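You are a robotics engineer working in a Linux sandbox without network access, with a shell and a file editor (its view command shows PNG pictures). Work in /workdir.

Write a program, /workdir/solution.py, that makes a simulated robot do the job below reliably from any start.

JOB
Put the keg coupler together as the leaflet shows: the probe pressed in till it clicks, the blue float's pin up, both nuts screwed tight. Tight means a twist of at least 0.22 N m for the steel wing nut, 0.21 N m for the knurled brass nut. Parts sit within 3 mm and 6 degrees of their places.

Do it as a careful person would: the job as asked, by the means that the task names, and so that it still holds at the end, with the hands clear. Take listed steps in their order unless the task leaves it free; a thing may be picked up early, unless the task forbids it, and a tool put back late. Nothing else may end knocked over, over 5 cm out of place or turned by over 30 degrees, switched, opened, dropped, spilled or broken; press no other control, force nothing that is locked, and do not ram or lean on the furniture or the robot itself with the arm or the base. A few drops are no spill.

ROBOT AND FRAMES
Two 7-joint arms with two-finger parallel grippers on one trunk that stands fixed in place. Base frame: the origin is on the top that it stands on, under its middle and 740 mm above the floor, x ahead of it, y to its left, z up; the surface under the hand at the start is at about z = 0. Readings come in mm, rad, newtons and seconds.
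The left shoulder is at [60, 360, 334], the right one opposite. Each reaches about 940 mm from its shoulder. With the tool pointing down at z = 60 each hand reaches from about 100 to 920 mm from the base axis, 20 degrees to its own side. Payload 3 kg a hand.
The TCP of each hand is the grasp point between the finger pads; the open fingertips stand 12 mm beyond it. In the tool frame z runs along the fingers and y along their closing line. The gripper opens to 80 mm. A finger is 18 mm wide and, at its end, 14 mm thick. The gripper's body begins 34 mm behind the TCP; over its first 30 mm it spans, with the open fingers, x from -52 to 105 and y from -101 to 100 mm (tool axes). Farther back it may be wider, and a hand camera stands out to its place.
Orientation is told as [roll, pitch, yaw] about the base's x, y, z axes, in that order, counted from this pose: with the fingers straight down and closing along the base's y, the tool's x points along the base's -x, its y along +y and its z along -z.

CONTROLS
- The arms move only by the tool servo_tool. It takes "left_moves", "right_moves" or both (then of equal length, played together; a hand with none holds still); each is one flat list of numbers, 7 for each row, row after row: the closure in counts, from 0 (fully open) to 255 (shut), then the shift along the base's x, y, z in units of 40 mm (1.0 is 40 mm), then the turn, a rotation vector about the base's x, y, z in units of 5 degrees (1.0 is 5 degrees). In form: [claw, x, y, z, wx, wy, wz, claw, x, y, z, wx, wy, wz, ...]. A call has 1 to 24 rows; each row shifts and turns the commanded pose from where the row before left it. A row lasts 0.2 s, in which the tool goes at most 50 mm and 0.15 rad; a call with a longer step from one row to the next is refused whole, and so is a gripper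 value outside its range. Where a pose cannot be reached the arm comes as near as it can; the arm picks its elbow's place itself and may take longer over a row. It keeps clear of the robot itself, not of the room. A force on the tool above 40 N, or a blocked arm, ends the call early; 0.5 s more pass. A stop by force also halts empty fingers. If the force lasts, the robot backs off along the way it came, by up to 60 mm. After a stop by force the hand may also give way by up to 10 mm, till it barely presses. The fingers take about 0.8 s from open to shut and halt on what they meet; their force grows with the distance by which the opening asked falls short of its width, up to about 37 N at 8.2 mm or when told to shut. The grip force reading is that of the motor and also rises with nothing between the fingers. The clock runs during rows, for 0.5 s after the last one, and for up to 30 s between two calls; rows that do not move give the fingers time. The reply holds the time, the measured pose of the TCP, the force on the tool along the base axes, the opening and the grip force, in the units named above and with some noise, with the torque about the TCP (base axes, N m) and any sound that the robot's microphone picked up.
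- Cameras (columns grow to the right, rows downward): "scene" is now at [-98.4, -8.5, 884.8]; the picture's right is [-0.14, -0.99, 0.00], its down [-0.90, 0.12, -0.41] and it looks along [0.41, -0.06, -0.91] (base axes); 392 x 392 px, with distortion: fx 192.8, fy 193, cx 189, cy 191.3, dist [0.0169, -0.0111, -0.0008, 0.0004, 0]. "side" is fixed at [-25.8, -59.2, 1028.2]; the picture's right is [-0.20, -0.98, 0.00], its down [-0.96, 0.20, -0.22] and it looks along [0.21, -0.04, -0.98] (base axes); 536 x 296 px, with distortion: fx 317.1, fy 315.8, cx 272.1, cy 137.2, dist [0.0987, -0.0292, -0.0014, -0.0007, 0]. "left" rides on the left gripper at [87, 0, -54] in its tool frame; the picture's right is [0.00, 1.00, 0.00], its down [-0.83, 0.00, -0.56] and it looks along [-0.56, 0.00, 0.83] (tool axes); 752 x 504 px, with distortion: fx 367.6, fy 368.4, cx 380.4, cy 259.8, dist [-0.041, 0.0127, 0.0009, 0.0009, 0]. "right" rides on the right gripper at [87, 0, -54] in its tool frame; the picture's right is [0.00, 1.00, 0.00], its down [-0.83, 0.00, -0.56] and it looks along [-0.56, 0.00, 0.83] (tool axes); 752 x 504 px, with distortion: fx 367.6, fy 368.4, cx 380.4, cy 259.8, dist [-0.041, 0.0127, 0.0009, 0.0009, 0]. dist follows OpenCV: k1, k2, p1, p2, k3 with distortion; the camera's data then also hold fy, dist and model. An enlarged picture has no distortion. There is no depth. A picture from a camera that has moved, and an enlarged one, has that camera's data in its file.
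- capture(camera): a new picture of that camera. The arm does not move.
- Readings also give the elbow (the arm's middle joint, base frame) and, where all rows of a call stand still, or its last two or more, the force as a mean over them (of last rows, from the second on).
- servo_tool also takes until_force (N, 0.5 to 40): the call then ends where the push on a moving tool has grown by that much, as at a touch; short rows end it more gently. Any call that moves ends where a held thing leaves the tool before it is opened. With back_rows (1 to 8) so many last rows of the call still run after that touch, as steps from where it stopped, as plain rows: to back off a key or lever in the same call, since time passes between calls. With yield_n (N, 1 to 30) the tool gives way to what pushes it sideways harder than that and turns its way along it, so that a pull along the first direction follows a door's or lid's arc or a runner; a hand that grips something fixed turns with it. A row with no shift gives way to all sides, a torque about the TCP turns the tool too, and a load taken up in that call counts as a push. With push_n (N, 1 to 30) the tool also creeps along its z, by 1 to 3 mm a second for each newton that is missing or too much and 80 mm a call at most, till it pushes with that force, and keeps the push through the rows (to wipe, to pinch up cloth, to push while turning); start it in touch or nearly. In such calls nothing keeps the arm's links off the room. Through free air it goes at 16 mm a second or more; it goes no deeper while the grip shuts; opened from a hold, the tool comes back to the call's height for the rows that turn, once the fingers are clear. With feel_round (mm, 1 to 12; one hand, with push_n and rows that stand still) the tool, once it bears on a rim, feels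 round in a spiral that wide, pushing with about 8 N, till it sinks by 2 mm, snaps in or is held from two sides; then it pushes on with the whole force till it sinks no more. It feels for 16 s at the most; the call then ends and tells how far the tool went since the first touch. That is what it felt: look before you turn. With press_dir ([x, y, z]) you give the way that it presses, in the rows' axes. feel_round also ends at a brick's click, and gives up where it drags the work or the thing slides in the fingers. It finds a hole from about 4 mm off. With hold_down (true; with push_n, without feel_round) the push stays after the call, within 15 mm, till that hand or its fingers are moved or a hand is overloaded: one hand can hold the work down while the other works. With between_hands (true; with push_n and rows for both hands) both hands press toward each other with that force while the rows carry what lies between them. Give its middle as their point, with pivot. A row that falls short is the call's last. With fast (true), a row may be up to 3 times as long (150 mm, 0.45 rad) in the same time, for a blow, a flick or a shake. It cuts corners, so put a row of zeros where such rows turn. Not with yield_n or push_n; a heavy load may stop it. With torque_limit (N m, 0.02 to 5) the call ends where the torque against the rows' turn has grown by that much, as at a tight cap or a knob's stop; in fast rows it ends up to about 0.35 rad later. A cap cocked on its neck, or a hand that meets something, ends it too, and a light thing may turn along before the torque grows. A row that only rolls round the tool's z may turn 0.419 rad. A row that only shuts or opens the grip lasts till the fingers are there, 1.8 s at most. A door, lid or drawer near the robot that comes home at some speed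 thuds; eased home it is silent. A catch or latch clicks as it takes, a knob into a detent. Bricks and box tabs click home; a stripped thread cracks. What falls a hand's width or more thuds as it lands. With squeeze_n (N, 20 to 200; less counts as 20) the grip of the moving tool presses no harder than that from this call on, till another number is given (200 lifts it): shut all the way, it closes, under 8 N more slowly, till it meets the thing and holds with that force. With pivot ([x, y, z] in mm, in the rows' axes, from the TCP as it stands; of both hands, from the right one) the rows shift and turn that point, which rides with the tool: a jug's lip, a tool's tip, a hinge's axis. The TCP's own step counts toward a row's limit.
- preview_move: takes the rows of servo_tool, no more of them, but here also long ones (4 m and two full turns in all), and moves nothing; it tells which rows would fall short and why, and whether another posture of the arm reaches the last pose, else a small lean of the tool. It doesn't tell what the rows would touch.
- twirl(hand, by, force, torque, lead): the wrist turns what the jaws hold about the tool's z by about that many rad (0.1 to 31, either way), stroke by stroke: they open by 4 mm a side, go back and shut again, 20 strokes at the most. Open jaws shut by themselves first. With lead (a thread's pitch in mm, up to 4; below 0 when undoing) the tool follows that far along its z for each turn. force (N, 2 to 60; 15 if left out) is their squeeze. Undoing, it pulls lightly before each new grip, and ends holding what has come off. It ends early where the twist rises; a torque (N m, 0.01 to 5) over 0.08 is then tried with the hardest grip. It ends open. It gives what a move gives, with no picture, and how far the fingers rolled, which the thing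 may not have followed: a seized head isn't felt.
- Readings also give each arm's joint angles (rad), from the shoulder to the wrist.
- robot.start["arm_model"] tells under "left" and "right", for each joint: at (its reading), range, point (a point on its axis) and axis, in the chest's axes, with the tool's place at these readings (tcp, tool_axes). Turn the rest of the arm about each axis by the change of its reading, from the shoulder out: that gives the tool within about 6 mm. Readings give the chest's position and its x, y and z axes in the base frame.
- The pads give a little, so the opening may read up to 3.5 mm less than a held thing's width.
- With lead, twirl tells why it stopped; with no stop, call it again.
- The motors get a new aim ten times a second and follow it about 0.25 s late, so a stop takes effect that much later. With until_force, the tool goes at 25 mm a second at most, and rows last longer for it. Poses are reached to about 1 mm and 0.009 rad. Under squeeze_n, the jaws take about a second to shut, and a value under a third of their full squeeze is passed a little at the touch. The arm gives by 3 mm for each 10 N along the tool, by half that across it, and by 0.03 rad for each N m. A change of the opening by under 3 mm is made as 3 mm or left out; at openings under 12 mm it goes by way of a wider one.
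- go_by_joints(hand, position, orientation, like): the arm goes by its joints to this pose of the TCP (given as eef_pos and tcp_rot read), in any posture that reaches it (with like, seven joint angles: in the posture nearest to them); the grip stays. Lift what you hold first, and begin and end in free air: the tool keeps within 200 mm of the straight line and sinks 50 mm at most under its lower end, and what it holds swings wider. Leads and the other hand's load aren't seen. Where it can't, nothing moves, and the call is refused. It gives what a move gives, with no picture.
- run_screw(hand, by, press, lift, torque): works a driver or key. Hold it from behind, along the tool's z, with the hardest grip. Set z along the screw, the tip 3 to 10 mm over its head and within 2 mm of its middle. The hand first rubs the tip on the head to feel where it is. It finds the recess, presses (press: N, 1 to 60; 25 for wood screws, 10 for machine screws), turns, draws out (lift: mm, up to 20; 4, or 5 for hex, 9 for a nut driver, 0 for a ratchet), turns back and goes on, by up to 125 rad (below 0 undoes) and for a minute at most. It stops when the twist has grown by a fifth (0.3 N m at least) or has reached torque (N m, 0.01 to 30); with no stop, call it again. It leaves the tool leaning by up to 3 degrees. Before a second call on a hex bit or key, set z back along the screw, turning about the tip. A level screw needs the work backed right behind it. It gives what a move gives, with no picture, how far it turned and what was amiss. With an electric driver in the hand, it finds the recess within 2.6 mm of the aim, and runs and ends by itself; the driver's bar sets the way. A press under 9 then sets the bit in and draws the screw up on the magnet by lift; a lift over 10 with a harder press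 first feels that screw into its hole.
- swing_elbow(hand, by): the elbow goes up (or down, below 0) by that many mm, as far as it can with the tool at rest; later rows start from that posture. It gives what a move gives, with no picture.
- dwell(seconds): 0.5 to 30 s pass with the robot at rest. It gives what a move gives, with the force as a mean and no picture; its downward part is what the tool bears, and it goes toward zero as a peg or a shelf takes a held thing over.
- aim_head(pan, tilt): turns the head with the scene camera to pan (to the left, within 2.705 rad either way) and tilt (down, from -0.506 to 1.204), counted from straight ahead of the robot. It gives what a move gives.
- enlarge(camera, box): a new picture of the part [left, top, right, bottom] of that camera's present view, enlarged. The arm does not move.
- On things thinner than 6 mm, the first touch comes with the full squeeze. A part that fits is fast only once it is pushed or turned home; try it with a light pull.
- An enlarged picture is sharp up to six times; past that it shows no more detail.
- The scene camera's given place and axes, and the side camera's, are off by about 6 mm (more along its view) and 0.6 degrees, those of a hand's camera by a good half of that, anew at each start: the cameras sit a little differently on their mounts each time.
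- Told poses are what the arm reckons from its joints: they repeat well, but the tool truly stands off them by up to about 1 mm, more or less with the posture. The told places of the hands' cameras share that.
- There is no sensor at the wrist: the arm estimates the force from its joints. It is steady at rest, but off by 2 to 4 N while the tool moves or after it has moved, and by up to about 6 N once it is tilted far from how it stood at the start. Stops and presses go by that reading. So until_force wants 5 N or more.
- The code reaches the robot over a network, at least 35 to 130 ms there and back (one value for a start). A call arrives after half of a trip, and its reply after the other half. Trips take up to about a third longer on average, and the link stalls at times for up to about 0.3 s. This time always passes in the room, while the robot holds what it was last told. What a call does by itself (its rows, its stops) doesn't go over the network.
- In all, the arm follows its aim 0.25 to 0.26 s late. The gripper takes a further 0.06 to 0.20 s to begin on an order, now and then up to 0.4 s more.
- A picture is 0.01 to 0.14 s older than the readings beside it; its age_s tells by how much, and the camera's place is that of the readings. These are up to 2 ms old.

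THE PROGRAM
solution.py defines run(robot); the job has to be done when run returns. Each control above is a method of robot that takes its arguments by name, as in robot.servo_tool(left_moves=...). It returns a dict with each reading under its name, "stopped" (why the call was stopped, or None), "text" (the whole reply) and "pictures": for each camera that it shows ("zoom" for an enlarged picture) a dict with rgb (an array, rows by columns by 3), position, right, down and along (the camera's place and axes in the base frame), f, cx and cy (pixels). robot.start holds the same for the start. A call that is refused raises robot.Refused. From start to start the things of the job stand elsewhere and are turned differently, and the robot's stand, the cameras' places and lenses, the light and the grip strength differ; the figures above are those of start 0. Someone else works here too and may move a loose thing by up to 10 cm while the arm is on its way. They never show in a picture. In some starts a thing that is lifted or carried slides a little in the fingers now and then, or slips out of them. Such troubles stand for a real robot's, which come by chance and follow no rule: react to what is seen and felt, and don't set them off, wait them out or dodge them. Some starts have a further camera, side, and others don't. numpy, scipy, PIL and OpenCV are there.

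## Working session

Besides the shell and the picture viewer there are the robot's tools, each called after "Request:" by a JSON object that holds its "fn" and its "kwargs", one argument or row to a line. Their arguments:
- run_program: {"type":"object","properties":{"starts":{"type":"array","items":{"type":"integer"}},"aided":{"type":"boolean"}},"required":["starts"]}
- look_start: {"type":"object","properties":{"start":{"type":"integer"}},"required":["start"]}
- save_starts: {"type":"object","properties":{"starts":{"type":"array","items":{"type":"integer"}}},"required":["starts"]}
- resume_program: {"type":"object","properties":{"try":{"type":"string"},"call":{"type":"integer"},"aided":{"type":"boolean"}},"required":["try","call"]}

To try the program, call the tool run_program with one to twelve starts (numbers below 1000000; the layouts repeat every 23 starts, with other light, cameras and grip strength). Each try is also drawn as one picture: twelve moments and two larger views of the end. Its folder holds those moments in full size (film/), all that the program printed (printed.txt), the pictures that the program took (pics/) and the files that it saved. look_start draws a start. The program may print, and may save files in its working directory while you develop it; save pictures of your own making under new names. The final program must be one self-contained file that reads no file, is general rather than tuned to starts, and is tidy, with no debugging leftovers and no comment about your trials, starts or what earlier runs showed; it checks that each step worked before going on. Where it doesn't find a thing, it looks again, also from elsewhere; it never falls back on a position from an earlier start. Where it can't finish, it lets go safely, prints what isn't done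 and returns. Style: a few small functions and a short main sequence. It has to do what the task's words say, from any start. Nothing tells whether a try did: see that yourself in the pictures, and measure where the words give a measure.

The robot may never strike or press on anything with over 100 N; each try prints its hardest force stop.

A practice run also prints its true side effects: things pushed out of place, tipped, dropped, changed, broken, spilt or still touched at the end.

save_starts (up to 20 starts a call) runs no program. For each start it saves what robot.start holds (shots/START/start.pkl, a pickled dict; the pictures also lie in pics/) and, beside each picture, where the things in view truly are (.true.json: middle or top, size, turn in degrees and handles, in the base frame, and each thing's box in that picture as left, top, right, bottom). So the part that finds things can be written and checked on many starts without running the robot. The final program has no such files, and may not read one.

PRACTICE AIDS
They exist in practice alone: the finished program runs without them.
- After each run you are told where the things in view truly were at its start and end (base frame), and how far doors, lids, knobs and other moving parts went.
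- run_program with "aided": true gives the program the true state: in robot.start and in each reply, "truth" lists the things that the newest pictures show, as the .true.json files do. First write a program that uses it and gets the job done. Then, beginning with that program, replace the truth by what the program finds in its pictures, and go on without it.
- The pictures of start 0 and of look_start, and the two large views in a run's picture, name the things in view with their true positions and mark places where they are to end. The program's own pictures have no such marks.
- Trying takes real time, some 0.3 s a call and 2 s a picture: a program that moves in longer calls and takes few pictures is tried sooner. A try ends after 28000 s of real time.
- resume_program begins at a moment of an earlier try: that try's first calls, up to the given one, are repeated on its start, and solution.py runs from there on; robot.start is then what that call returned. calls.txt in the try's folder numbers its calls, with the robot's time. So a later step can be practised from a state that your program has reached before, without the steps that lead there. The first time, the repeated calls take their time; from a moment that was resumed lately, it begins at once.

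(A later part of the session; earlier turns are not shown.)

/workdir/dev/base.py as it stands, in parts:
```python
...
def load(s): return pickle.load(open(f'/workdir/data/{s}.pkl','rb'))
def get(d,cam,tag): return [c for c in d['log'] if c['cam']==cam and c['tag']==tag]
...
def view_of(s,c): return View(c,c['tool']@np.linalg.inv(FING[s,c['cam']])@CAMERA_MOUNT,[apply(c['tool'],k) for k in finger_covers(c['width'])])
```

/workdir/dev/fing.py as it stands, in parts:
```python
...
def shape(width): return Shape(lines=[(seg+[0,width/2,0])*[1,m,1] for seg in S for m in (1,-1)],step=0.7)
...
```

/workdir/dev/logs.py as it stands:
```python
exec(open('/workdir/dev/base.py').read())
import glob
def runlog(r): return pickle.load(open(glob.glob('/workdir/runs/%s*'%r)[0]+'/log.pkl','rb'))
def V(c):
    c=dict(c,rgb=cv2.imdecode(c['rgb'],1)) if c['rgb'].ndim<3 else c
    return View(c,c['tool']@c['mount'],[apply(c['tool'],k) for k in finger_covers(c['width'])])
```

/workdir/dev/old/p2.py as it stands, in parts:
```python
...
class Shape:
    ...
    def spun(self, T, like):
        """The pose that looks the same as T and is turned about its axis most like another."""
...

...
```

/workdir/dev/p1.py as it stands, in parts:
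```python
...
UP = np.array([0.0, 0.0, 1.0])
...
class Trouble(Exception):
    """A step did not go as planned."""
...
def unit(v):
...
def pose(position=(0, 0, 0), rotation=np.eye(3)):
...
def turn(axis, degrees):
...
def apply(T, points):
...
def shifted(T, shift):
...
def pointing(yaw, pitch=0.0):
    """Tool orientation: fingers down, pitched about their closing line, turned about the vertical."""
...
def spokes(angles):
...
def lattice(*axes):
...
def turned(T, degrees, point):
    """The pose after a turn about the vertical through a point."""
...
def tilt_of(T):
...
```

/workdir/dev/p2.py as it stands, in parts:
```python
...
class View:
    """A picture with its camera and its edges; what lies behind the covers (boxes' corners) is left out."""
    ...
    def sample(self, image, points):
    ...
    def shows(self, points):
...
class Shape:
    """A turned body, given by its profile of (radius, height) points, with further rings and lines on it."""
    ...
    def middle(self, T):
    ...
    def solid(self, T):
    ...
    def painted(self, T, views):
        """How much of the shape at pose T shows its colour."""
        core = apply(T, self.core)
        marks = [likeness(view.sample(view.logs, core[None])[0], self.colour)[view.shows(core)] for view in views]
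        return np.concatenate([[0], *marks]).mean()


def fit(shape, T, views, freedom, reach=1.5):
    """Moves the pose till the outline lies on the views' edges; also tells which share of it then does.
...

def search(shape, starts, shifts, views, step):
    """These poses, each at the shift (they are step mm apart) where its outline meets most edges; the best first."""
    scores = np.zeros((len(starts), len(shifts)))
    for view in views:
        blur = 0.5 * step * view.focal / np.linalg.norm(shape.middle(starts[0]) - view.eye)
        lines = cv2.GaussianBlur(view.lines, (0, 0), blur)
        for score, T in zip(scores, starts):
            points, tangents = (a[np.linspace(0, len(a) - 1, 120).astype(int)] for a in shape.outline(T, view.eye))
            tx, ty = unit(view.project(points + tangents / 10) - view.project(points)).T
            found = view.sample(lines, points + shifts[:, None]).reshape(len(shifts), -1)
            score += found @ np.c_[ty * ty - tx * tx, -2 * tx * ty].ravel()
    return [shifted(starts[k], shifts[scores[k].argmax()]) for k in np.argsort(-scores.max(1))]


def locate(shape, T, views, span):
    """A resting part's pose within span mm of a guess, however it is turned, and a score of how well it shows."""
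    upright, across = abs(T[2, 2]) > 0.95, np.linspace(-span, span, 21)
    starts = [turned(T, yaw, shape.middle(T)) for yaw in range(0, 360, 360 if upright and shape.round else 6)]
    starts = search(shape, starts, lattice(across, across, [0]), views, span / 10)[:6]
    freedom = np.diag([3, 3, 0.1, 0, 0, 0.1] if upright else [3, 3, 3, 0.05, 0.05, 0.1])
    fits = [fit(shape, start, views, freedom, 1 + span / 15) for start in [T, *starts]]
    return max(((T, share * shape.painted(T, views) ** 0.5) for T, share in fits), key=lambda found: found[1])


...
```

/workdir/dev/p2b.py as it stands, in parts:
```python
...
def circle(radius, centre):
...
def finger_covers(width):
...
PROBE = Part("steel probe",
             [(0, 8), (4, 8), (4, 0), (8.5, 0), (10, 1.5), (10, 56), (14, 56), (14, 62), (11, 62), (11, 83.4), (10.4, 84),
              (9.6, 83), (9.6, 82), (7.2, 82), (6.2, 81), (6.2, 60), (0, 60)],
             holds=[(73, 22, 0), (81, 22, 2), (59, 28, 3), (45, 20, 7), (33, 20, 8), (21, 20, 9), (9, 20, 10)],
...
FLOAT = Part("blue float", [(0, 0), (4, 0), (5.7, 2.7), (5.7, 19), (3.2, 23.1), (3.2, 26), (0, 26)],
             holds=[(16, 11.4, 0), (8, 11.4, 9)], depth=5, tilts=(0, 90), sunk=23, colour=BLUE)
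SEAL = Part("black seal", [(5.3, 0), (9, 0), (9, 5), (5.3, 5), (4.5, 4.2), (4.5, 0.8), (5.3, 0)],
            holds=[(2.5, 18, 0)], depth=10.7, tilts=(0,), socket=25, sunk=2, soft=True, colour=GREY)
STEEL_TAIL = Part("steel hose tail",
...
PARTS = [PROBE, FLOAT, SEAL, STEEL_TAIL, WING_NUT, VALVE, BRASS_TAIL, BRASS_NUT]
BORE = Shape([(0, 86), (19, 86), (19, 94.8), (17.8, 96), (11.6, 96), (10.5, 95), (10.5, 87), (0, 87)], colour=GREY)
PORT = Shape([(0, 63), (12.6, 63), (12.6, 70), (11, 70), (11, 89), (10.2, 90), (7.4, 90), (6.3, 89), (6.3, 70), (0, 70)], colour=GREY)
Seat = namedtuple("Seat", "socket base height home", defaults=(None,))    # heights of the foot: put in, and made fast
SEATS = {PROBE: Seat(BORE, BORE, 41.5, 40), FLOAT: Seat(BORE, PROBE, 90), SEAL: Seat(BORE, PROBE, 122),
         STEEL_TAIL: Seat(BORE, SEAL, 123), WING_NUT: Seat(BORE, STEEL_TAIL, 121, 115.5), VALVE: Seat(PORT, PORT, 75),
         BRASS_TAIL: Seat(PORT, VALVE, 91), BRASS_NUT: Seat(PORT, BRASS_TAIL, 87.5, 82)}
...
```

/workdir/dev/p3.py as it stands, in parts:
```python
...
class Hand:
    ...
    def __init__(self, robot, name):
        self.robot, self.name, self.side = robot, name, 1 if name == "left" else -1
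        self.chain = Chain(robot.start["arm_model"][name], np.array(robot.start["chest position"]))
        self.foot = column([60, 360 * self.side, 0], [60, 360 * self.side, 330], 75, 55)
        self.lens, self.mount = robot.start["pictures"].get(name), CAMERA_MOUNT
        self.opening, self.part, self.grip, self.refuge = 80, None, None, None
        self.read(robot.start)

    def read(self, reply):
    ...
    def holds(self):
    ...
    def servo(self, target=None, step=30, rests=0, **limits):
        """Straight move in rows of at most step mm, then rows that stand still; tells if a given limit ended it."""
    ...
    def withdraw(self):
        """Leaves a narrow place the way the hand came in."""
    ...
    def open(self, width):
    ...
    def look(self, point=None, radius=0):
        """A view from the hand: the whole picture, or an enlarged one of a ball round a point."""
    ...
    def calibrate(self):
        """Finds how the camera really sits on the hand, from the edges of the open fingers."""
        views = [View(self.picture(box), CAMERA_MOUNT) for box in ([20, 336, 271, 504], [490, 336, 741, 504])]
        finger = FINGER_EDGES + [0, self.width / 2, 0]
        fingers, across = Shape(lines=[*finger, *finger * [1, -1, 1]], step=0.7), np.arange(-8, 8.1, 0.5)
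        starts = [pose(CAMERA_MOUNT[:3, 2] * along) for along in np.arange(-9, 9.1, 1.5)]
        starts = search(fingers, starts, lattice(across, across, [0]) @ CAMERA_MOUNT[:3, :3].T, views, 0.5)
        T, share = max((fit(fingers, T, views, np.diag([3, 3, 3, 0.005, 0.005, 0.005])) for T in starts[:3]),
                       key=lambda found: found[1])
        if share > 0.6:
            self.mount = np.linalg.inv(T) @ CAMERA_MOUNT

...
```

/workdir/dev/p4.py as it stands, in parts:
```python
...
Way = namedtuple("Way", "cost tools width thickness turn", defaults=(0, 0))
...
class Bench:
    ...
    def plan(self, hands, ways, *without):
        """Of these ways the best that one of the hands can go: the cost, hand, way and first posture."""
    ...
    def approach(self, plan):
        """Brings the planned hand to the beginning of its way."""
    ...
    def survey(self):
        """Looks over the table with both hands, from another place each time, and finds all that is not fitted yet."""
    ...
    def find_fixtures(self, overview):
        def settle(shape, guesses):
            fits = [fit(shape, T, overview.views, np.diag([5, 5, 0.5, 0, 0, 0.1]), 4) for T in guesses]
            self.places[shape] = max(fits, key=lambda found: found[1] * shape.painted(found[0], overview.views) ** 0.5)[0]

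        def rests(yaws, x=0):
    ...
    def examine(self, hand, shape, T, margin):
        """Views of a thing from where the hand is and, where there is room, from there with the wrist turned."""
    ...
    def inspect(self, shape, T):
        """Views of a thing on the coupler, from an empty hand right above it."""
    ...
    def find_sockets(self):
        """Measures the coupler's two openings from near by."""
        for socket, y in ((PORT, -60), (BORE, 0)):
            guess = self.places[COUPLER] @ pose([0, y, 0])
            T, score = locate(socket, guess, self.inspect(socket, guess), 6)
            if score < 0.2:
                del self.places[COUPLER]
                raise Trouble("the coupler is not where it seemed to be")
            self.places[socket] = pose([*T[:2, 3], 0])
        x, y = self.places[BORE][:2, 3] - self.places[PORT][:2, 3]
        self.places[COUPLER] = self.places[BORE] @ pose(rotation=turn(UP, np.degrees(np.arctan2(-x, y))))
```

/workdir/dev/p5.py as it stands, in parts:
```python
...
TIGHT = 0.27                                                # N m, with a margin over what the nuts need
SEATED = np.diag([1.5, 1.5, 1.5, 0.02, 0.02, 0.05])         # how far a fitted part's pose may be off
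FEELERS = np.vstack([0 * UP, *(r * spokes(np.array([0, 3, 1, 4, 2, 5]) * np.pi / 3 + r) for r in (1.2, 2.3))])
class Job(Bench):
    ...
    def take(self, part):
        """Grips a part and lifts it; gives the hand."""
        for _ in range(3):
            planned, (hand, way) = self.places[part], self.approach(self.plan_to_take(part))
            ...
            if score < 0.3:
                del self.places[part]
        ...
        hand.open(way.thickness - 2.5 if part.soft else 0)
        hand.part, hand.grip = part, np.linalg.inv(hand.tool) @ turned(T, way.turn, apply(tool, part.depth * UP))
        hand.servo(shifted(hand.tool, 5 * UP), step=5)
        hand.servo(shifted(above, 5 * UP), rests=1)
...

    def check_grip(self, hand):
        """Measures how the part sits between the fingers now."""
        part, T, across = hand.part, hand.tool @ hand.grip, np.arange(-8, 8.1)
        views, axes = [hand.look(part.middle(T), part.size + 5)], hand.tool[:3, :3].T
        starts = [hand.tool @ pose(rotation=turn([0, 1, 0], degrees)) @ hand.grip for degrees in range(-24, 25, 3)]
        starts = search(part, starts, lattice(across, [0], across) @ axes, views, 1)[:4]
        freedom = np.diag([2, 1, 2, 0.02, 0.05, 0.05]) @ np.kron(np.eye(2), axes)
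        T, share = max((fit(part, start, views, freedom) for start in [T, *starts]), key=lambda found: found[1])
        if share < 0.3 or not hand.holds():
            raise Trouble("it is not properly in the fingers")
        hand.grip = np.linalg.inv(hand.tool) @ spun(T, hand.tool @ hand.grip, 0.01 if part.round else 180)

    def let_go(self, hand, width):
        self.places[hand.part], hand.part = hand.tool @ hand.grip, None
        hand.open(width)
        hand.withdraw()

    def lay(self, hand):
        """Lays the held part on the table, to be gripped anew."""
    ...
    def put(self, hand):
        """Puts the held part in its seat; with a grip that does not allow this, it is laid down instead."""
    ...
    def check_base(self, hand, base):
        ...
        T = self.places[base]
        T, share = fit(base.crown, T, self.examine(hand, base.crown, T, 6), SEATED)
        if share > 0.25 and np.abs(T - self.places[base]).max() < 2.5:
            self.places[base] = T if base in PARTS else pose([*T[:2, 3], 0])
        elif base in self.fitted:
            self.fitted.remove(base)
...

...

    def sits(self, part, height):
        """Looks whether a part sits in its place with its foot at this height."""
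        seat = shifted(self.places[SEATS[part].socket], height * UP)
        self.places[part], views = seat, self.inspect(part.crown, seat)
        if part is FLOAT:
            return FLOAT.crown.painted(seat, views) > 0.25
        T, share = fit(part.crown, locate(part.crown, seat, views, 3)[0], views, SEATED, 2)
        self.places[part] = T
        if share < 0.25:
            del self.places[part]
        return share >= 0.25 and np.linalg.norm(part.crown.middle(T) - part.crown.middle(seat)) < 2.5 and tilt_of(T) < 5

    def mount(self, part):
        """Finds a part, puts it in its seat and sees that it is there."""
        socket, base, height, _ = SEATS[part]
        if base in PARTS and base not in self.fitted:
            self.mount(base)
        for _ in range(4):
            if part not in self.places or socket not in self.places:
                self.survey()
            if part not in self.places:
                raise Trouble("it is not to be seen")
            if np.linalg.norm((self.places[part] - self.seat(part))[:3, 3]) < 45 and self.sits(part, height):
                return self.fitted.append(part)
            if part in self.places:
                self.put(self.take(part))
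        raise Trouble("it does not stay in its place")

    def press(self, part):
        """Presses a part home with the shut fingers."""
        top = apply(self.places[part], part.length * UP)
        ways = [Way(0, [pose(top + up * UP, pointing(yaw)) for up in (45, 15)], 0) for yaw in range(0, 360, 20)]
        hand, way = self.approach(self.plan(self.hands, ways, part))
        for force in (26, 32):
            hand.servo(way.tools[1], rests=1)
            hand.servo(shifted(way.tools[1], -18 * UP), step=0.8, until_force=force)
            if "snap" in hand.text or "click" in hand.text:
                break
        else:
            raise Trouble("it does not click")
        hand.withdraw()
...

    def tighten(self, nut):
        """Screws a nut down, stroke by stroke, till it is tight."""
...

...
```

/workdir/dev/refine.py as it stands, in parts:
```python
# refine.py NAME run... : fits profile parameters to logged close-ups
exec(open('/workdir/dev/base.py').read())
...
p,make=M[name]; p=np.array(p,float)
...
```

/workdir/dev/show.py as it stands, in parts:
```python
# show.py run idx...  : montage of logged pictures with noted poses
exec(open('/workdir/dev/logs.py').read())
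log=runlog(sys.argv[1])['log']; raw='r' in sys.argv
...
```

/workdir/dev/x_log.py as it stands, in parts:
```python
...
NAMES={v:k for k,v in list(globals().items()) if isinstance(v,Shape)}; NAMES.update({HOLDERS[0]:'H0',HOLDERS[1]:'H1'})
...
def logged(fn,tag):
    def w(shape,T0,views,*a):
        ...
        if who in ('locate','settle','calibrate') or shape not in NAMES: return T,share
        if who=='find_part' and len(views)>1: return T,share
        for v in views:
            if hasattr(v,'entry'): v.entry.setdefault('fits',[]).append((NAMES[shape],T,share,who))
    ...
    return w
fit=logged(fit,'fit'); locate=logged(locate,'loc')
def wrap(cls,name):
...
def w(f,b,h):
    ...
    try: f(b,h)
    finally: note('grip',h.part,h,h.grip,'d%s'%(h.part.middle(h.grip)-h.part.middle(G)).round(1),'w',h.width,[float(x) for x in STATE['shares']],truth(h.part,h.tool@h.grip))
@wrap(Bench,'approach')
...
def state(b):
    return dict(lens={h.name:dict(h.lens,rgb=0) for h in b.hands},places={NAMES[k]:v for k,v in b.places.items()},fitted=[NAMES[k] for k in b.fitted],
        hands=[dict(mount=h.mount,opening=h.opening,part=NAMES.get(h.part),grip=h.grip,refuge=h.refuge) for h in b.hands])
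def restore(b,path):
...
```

View /tmp/m.png

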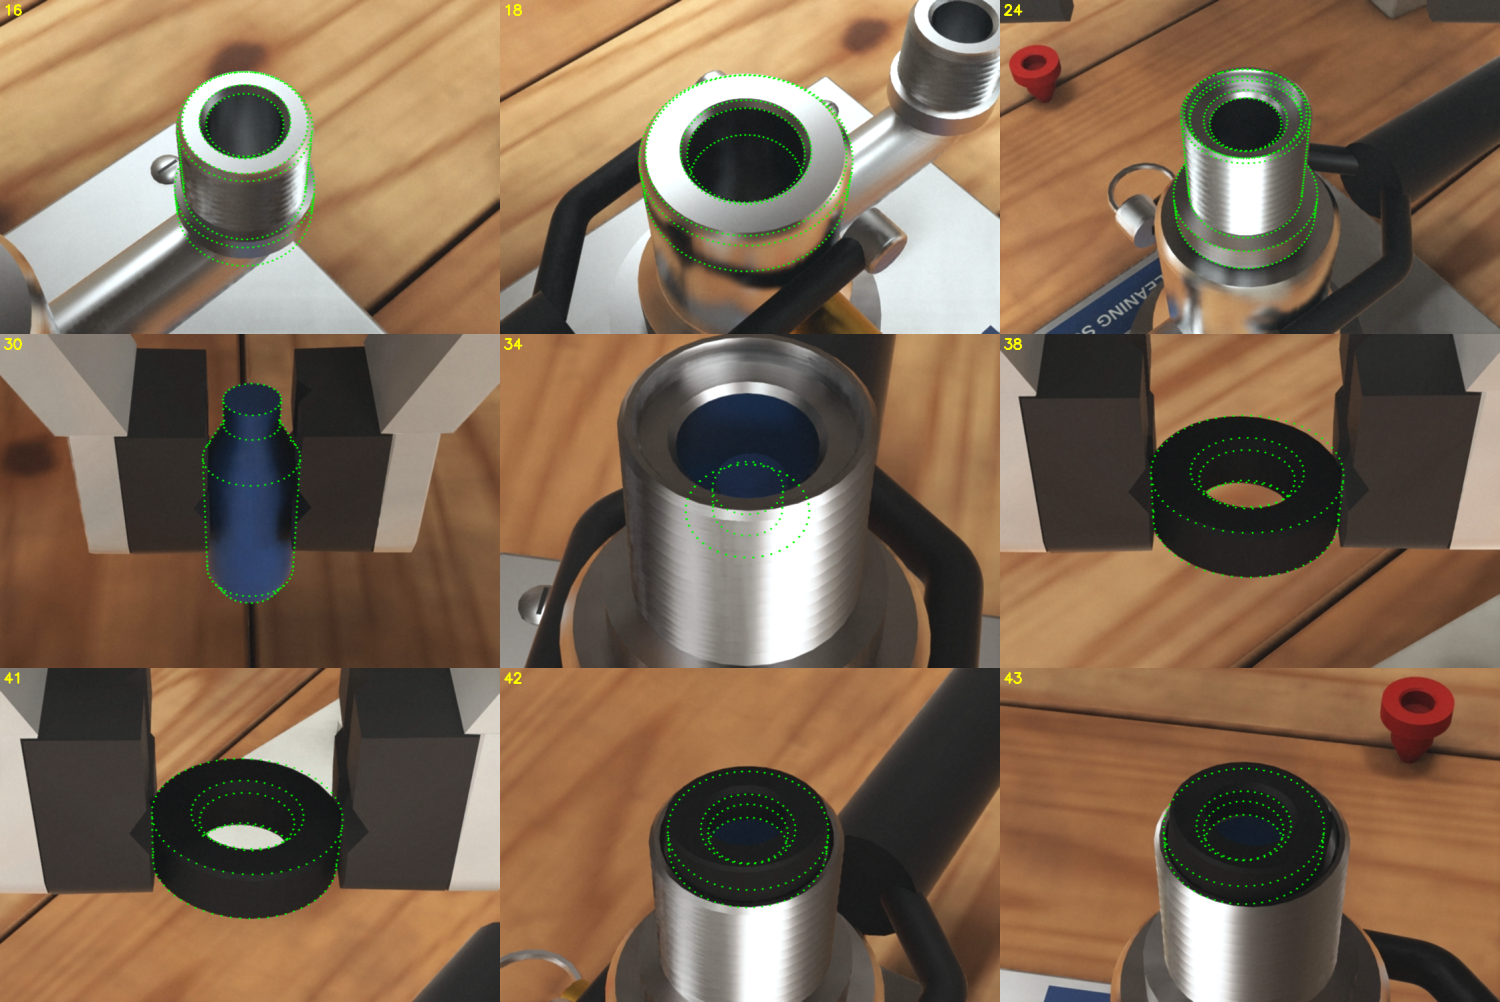

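```bash
cd /workdir/dev; python3 - <<'EOF'
s=open('refine.py').read()
s=s.replace("exec(open('/workdir/dev/base.py').read())\nimport glob\ndef V(c): return View(c,c['tool']@c['mount'],[apply(c['tool'],k) for k in finger_covers(c['width'])])","exec(open('/workdir/dev/logs.py').read())")
s=s.replace("M={","""M={'BORE':([19,94.8,17.8,11.6,10.5,95],lambda p:Shape([(p[4],74),(p[0],74),(p[0],p[1]),(p[2],96),(p[3],96),(p[4],p[5]),(p[4],74)])),
'PORT':([12.6,67.5,72,11,89,10.2,7.4,6.3,89],lambda p:Shape([(p[7],p[1]),(p[0],p[1]),(p[0],p[2]),(p[3],p[2]),(p[3],p[4]),(p[5],90),(p[6],90),(p[7],p[8]),(p[7],p[1])])),
'PROBE.crown':([14,56,62,11,83.4,10.4,9.6,83,82,7.2,6.2,81],lambda p:Shape([(0,p[1]),(p[0],p[1]),(p[0],p[2]),(p[3],p[2]),(p[3],p[4]),(p[5],84),(p[6],p[7]),(p[6],p[8]),(p[9],p[8]),(p[10],p[11]),(p[10],60),(0,60)])),
""")
open('refine.py','w').write(s)
EOF
export OMP_NUM_THREADS=1
(python3 refine.py BORE 024:18+19; python3 refine.py PORT 024:16+17 ) > /tmp/a.txt 2>&1 &
(python3 refine.py PROBE.crown 024:24+25,26+27,31+32,39+40 ) > /tmp/b.txt 2>&1; wait; cat /tmp/a.txt /tmp/b.txt
cat > /tmp/g.py <<'EOF'
exec(open('/workdir/dev/logs.py').read())
log=runlog('024')['log']; old=runlog('018')['log']
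for name,vs in (('tilted',[V(log[i]) for i in (42,43)]),('absent',[V(log[i]) for i in (34,35)]),('absent',[V(log[i]) for i in (26,27)]),('018',[V(old[i]) for i in (18,19)]),('018',[V(old[i]) for i in (23,24)])):
  seat=pose([330,-50.1,122])
  for sh in (SEAL,SEAL.crown):
    t=time.time()
    starts=[seat]+[seat@pose(rotation=turn(a,d)) for d in (7,14) for a in spokes(np.arange(8)*np.pi/4)]
    ac=np.arange(-3,3.1,0.75)
    st=search(sh,starts,lattice(ac,ac,ac+1.5),vs,0.75)[:4]
    fs=[fit(sh,T,vs,np.diag([1.5,1.5,1.5,.1,.1,.1]),1) for T in [seat]+st]
    T,s=max(fs,key=lambda f:f[1]); core=apply(T,sh.core)
    print(name,sh.middle(T),round(tilt_of(T),1),np.round([f[1] for f in fs],2),[np.percentile(v.sample(v.logs,core[None])[0][:,1],[20,50,80]) for v in vs],round(time.time()-t,1))
for s in range(23):
    d=load(s); t=d['truth']['black seal']; out=[]
    for cam in('left','right'):
        v=view_of(s,get(d,cam,'down')[0]); p=circle(7,np.array(t['centre'])+[0,0,2])
        if v.shows(p).all(): out.append('%.2f/%.2f'%(np.median(v.sample(v.logs,p[None])[0][:,1]),np.median(v.logs[...,1])))
    print(s,*out,end=' | ')
EOF
python3 /tmp/g.py
```

```text
   [329.32 -48.55   0.25] [ 0.01 -0.02  1.  ] [  1.88   1.04 154.55] 0.46
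BORE [19.  94.2 17.5 11.5 10.5 94.5] 1.2819440181916553
   [329.76 -49.9    0.6 ] [0. 0. 1.] [  0.67   0.3  154.2 ] 0.64
   [ 330.08 -109.78    0.35] [-0. -0.  1.] [ -0.01  -0.15 154.75] 0.55
PORT [12.6 66.1 72.1 10.7 88.4 10.2  7.4  6.3 89. ] 1.3214153272264233
   [ 329.95 -110.      0.33] [0. 0. 1.] [ -0.06  -0.39 154.77] 0.66
   [329.41 -50.16  41.25] [-0. -0.  1.] [ -0.59   0.51 119.25] 0.48
   [329.87 -49.87  40.33] [-0.  0.  1.] [ -0.85   0.4  118.36] 0.43
   [329.73 -49.41  40.65] [ 0.   -0.01  1.  ] [  3.63  -0.23 143.61] 0.44
   [329.42 -50.19  40.82] [ 0.01 -0.    1.  ] [  1.28   2.59 136.27] 0.44
PROBE.crown [14.  55.9 62.  11.2 83.3 10.   9.6 82.7 81.5  7.   6.3 80.6] 4.914693790904758
   [329.51 -50.19  41.6 ] [-0.  0.  1.] [ -0.49   0.46 118.9 ] 0.63
   [329.95 -49.88  40.73] [-0.  0.  1.] [ -0.78   0.36 117.97] 0.62
   [329.73 -49.9   40.63] [ 0. -0.  1.] [  4.13  -0.24 143.61] 0.63
   [329.93 -50.39  40.6 ] [0. 0. 1.] [  1.73   2.28 136.48] 0.58
tilted [329.72 -50.1  125.71] 8.7 [0.44 0.56 0.56 0.56 0.56] [array([3.68, 3.74, 3.77]), array([3.67, 3.7 , 3.73])] 0.3
tilted [329.68 -49.98 126.74] 8.7 [0.3  0.32 0.43 0.28 0.32] [array([3.69, 3.75, 3.77]), array([3.6 , 3.71, 3.73])] 0.3
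absent [329.75 -51.29 126.99] 4.0 [0.28 0.25 0.27 0.27 0.29] [array([3.77, 4.24, 4.68]), array([3.77, 3.9 , 4.66])] 0.3
absent [329.66 -51.27 125.05] 7.1 [0.27 0.3  0.32 0.27 0.28] [array([3.77, 3.95, 4.59]), array([3.77, 3.84, 4.25])] 0.3
absent [329.73 -49.85 124.44] 8.4 [0.24 0.23 0.23 0.24 0.24] [array([3.67, 3.71, 4.53]), array([3.65, 3.68, 4.32])] 0.3
absent [330.11 -50.56 124.76] 9.5 [0.3  0.31 0.3  0.26 0.28] [array([3.67, 3.73, 4.57]), array([3.66, 3.71, 4.42])] 0.3
018 [332.27 -49.97 126.38] 18.5 [0.25 0.55 0.51 0.35 0.53] [array([3.74, 3.77, 3.84]), array([3.74, 3.85, 3.87])] 0.3
018 [331.99 -50.03 127.45] 18.1 [0.24 0.27 0.44 0.29 0.3 ] [array([3.7 , 3.77, 3.84]), array([3.78, 3.86, 3.88])] 0.3
018 [332.3  -49.82 125.97] 17.6 [0.24 0.56 0.55 0.54 0.52] [array([3.79, 3.93, 3.96]), array([3.74, 3.93, 4.04])] 0.3
018 [332.09 -49.87 126.84] 15.5 [0.25 0.47 0.46 0.45 0.44] [array([3.74, 3.92, 3.96]), array([3.69, 3.92, 3.96])] 0.3
0 4.19/4.76 3.95/4.86 | 1 4.36/4.89 4.43/5.12 | 2 4.25/4.87 4.01/4.93 | 3 4.15/4.73 4.07/4.85 | 4 4.09/4.73 3.92/4.95 | 5 4.07/4.65 3.93/4.83 | 6 4.44/4.91 4.40/5.05 | 7 4.26/4.75 4.09/4.95 | 8 4.06/4.60 3.97/4.80 | 9 4.12/4.64 3.93/4.75 | 10 4.23/4.75 3.77/4.69 | 11 4.62/5.00 4.02/4.82 | 12 4.42/5.00 4.09/4.96 | 13 3.89/4.64 3.73/4.66 | 14 4.27/4.84 4.00/4.89 | 15 4.06/4.71 3.91/4.78 | 16 4.26/4.82 3.97/4.91 | 17 4.12/4.78 4.35/4.98 | 18 4.28/4.83 4.04/4.89 | 19 4.25/4.78 4.16/4.79 | 20 4.10/4.71 4.07/4.88 | 21 4.31/4.61 3.99/4.78 | 22 4.17/4.74 3.99/4.85 | 
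```

```bash
cd /workdir/dev; python3 - <<'EOF'
def sub(f,*pairs):
    s=open(f).read()
    for a,b in pairs:
        assert s.count(a)==1,(f,a,s.count(a))
        s=s.replace(a,b)
    open(f,'w').write(s)
open('ed.py','w').write('''def sub(f,*pairs):
    f='/workdir/dev/'+f; s=open(f).read()
    for a,b in pairs:
        assert s.count(a)==1,(f,a,s.count(a))
        s=s.replace(a,b)
    open(f,'w').write(s)
def between(f,a,b,new):
    f='/workdir/dev/'+f; s=open(f).read(); i=s.index(a); j=s.index(b,i) if b else len(s)
    open(f,'w').write(s[:i]+new+s[j:])
''')
exec(open('ed.py').read())
sub('p2b.py',("(11, 83.4), (10.4, 84),\n              (9.6, 83), (9.6, 82), (7.2, 82), (6.2, 81), (6.2, 60)","(11.1, 83.4), (10.1, 84),\n              (9.6, 82.8), (9.6, 81.7), (7, 81.7), (6.3, 80.8), (6.3, 60)"),
("depth=10.7, tilts=(0,), socket=25, sunk=2, soft","depth=11.6, tilts=(0,), socket=25, soft"),
("[(0, 86), (19, 86), (19, 94.8), (17.8, 96), (11.6, 96), (10.5, 95), (10.5, 87), (0, 87)]","[(10.5, 74), (19, 74), (19, 94.3), (17.5, 96), (11.5, 96), (10.5, 94.6), (10.5, 74)]"),
("[(0, 63), (12.6, 63), (12.6, 70), (11, 70), (11, 89), (10.2, 90), (7.4, 90), (6.3, 89), (6.3, 70), (0, 70)]","[(6.3, 66), (12.6, 66), (12.6, 72), (10.8, 72), (10.8, 88.5), (10.2, 90), (7.4, 90), (6.3, 89), (6.3, 66)]"))
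sub('p2.py',('''        core = apply(T, self.core)
''','''        if self.colour is None:
            return 1.0
        core = apply(T, self.core)
'''),('''def search(''','''def best_fit(shape, starts, views, freedom, reach=1.5):
    """Of the fits from these poses the one that shows best in outline and colour, and its score."""
    fits = [fit(shape, T, views, freedom, reach) for T in starts]
    return max(((T, share * shape.painted(T, views) ** 0.5) for T, share in fits), key=lambda found: found[1])


def search('''),('''    fits = [fit(shape, start, views, freedom, 1 + span / 15) for start in [T, *starts]]
    return max(((T, share * shape.painted(T, views) ** 0.5) for T, share in fits), key=lambda found: found[1])
''','''    return best_fit(shape, [T, *starts], views, freedom, 1 + span / 15)
'''))
sub('p3.py',('''        T, share = max((fit(fingers, T, views, np.diag([3, 3, 3, 0.005, 0.005, 0.005])) for T in starts[:3]),
                       key=lambda found: found[1])
        if share > 0.6:''','''        T, score = best_fit(fingers, starts[:3], views, np.diag([3, 3, 3, 0.005, 0.005, 0.005]))
        if score > 0.6:'''),("self.opening, self.part, self.grip, self.refuge = 80, None, None, None","self.opening, self.part, self.grip, self.bias, self.refuge = 80, None, None, None, None"))
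sub('p4.py',('''            fits = [fit(shape, T, overview.views, np.diag([5, 5, 0.5, 0, 0, 0.1]), 4) for T in guesses]
            self.places[shape] = max(fits, key=lambda found: found[1] * shape.painted(found[0], overview.views) ** 0.5)[0]
''','''            self.places[shape] = best_fit(shape, guesses, overview.views, np.diag([5, 5, 0.5, 0, 0, 0.1]), 4)[0]
'''))
between('p5.py','    def check_grip','    def let_go','''    def check_grip(self, hand):
        """Measures how the part sits between the fingers now.

        One view tells distance badly, so that is taken over from before the grip and only its changes count.
        """
        part, before, across = hand.part, hand.tool @ hand.grip, np.arange(-8, 8.1)
        view, axes = hand.look(part.middle(before), part.size + 5), hand.tool[:3, :3].T
        starts = [hand.tool @ pose(rotation=turn([0, 1, 0], degrees)) @ hand.grip for degrees in range(-24, 25, 3)]
        starts = search(part, starts, lattice(across, [0], across) @ axes, [view], 1)[:4]
        T, score = best_fit(part, [before, *starts], [view], np.diag([2, 1, 2, 0.04, 0.1, 0.05]) @ np.kron(np.eye(2), axes))
        if score < 0.25 or not hand.holds():
            raise Trouble("it is not properly in the fingers")
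        ray = unit(part.middle(T) - view.eye)
        if hand.bias is None:
            hand.bias = np.clip((part.middle(T) - part.middle(before)) @ ray, -1.5, 1.5)
        hand.grip = np.linalg.inv(hand.tool) @ spun(shifted(T, -hand.bias * ray), before, 0.01 if part.round else 180)

''')
between('p5.py','    def sits','    def tighten','''    def sits(self, part, height):
        """Looks whether a part sits in its place with its foot at this height, and else where it is near by."""
        seat, crown, across = shifted(self.places[SEATS[part].socket], height * UP), part.crown, np.arange(-4, 4.1)
        self.places[part] = seat
        views = self.inspect(crown, seat)
        if part is FLOAT:
            return crown.painted(seat, views) > 0.15
        T = locate(crown, seat, views, 3)[0]
        starts = [T @ pose(rotation=turn(axis, tilt)) for axis in spokes(np.arange(8) * np.pi / 4) for tilt in (1, 7, 14, 22)]
        starts = search(crown, starts, lattice(across, across, across + 2), views, 1)[:4]
        self.places[part], score = T, _ = best_fit(crown, [T, *starts], views, SEATED, 1)
        if score < 0.3:
            del self.places[part]
        return score >= 0.3 and np.linalg.norm(crown.middle(T) - crown.middle(seat)) < 2.5 and tilt_of(T) < 5

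    def mount(self, part):
        """Finds a part, puts it in its seat and sees that it is there."""
        socket, base, height, _ = SEATS[part]
        if base in PARTS and base not in self.fitted:
            self.mount(base)
        for _ in range(4):
            if part not in self.places or socket not in self.places:
                self.survey()
            if part not in self.places:
                raise Trouble("it is not to be seen")
            if np.linalg.norm((self.places[part] - self.seat(part))[:3, 3]) < 40:
                if self.sits(part, height):
                    return self.fitted.append(part)
                if part.soft and part in self.places:
                    self.push(part, 10)
                    if self.sits(part, height):
                        return self.fitted.append(part)
            if part in self.places:
                self.put(self.take(part))
        raise Trouble("it does not stay in its place")

    def push(self, part, force):
        """Pushes down on a part with the shut fingers; tells whether it clicked."""
        top = np.r_[self.seat(part)[:2, 3], part.solid(self.places[part])[:, 2].max()]
        ways = [Way(0, [pose(top + up * UP, pointing(yaw)) for up in (45, 15)], 0) for yaw in range(0, 360, 20)]
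        hand, way = self.approach(self.plan(self.hands, ways, part))
        hand.servo(way.tools[1], rests=1)
        hand.servo(shifted(way.tools[1], -18 * UP), step=0.8, until_force=force)
        clicked = "snap" in hand.text or "click" in hand.text
        hand.withdraw()
        return clicked

    def press(self, part):
        """Presses a part in till it clicks."""
        if not (self.push(part, 26) or self.push(part, 32)):
            raise Trouble("it does not click")
        if not self.sits(part, SEATS[part].home):
            raise Trouble("it is not home")

''')
sub('p5.py',("np.diag([1.5, 1.5, 1.5, 0.02, 0.02, 0.05])         #","np.diag([1.5, 1.5, 1.5, 0.05, 0.05, 0.05])         #"),
("        hand.part, hand.grip = part, np.linalg.inv(hand.tool) @ turned(T, way.turn, apply(tool, part.depth * UP))\n","        hand.part, hand.bias = part, None\n        hand.grip = np.linalg.inv(hand.tool) @ turned(T, way.turn, apply(tool, part.depth * UP))\n"),
('''        T, share = fit(base.crown, T, self.examine(hand, base.crown, T, 6), SEATED)
        if share > 0.25 and np.abs(T - self.places[base]).max() < 2.5:
            self.places[base] = T if base in PARTS else pose([*T[:2, 3], 0])
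''','''        T, score = best_fit(base.crown, [T], self.examine(hand, base.crown, T, 6), SEATED)
        if score > 0.25 and np.linalg.norm(base.crown.middle(T) - base.crown.middle(self.places[base])) < 2.5:
            self.places[base] = T if base in PARTS else pose([*base.middle(T)[:2], 0])
'''))
sub('p4.py',("self.places[socket] = pose([*T[:2, 3], 0])","self.places[socket] = pose([*socket.middle(T)[:2], 0])"))
sub('x_log.py',("fit=logged(fit,'fit')","best_fit=logged(best_fit,'fit')"),("        if who=='find_part' and len(views)>1: return T,share\n","        if who=='find_part' and len(views)>1 or who=='sits' and tag=='loc': return T,share\n        if isinstance(T0,list): T0=T0[0]\n"),
("'w',h.width,[float","'bias',h.bias,'w',h.width,[float"),("grip=h.grip,refuge","grip=h.grip,bias=h.bias,refuge"))
EOF
cat > x_res.py <<'EOF'
@wrap(Job,'__init__')
def w(f,b,robot):
    f(b,robot); restore(b,RESUME[0])
@wrap(Job,'attempt')
def w(f,b,step,*parts):
    if RESUME[1]:
        if (step.__name__,*[NAMES[p] for p in parts])!=RESUME[1]: return True
        RESUME[1]=None
    return f(b,step,*parts)
EOF
cat > res <<'EOF'
#!/bin/sh
# res RUN CALL STEP PART
cd /workdir/dev; d=$(cd ../runs; ls -d $1*); echo "RESUME=['$d/c$2.pkl',('$3','$4')]" > /tmp/res.py; shift 4; ./mk x_log.py /tmp/res.py x_res.py "$@"
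EOF
chmod +x res; ./res 024 145 mount SEAL
```

```text
(no output)
```

Request:
{"fn": "resume_program", "kwargs": {
  "try": "024_start5",
  "call": 145,
  "aided": true
}}

```text
start 5: the program ran to its end; ended at 1002 s after 460 calls; force stops 0; side effects: kc valve is still touched; picture: runs/025_start5/film.png
truly, at the start (base frame, mm): blue check float middle [313.0, 250.0, 13.0], turned -28.0 degrees; black seal middle [216.0, 144.0, 28.0], turned 81.0 degrees; steel hose tail middle [314.0, -280.0, 43.0], turned 99.0 degrees; red gas valve middle [178.0, -29.0, 10.0], turned 103.0 degrees; brass hose tail middle [322.0, -329.0, 39.0], turned 99.0 degrees; steel probe middle [200.0, 46.0, 13.0], turned -145.0 degrees; steel wing nut middle [476.0, 119.0, 10.0], turned 5.0 degrees; knurled brass nut middle [450.0, -256.0, 10.0], turned 63.0 degrees; leaflet middle [612.0, -263.0, 133.0], turned -92.0 degrees; beer parts holder middle [224.0, 193.0, 16.0], turned -99.0 degrees; gas parts holder middle [314.0, -280.0, 17.0], turned -81.0 degrees; black linen tray middle [440.0, -660.0, 18.0], turned -90.0 degrees
truly, at the end (base frame, mm): blue check float middle [330.0, -50.0, 103.0], turned -28.0 degrees; black seal middle [330.0, -50.0, 124.0], turned 82.0 degrees; steel hose tail middle [330.0, -50.0, 144.0], turned 110.0 degrees; red gas valve middle [261.0, -359.0, 440.0], turned 61.0 degrees; brass hose tail middle [322.0, -329.0, 39.0], turned 99.0 degrees; steel probe middle [330.0, -50.0, 82.0], turned -36.0 degrees; steel wing nut middle [330.0, -50.0, 126.0], turned -124.0 degrees; knurled brass nut middle [450.0, -256.0, 10.0], turned 63.0 degrees
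mount steel wing nut - it is not where it was
mount red valve - it is not properly in the fingers
mount red valve - it is not properly in the fingers
mount red valve - it is not properly in the fingers
mount red valve - it is not properly in the fingers
mount red valve - it is not properly in the fingers
mount red valve - it is not properly in the fingers
finish - it found no way there; nothing moved
Not done: mount red valve, mount brass hose tail, mount knurled brass nut, tighten knurled brass nut
```

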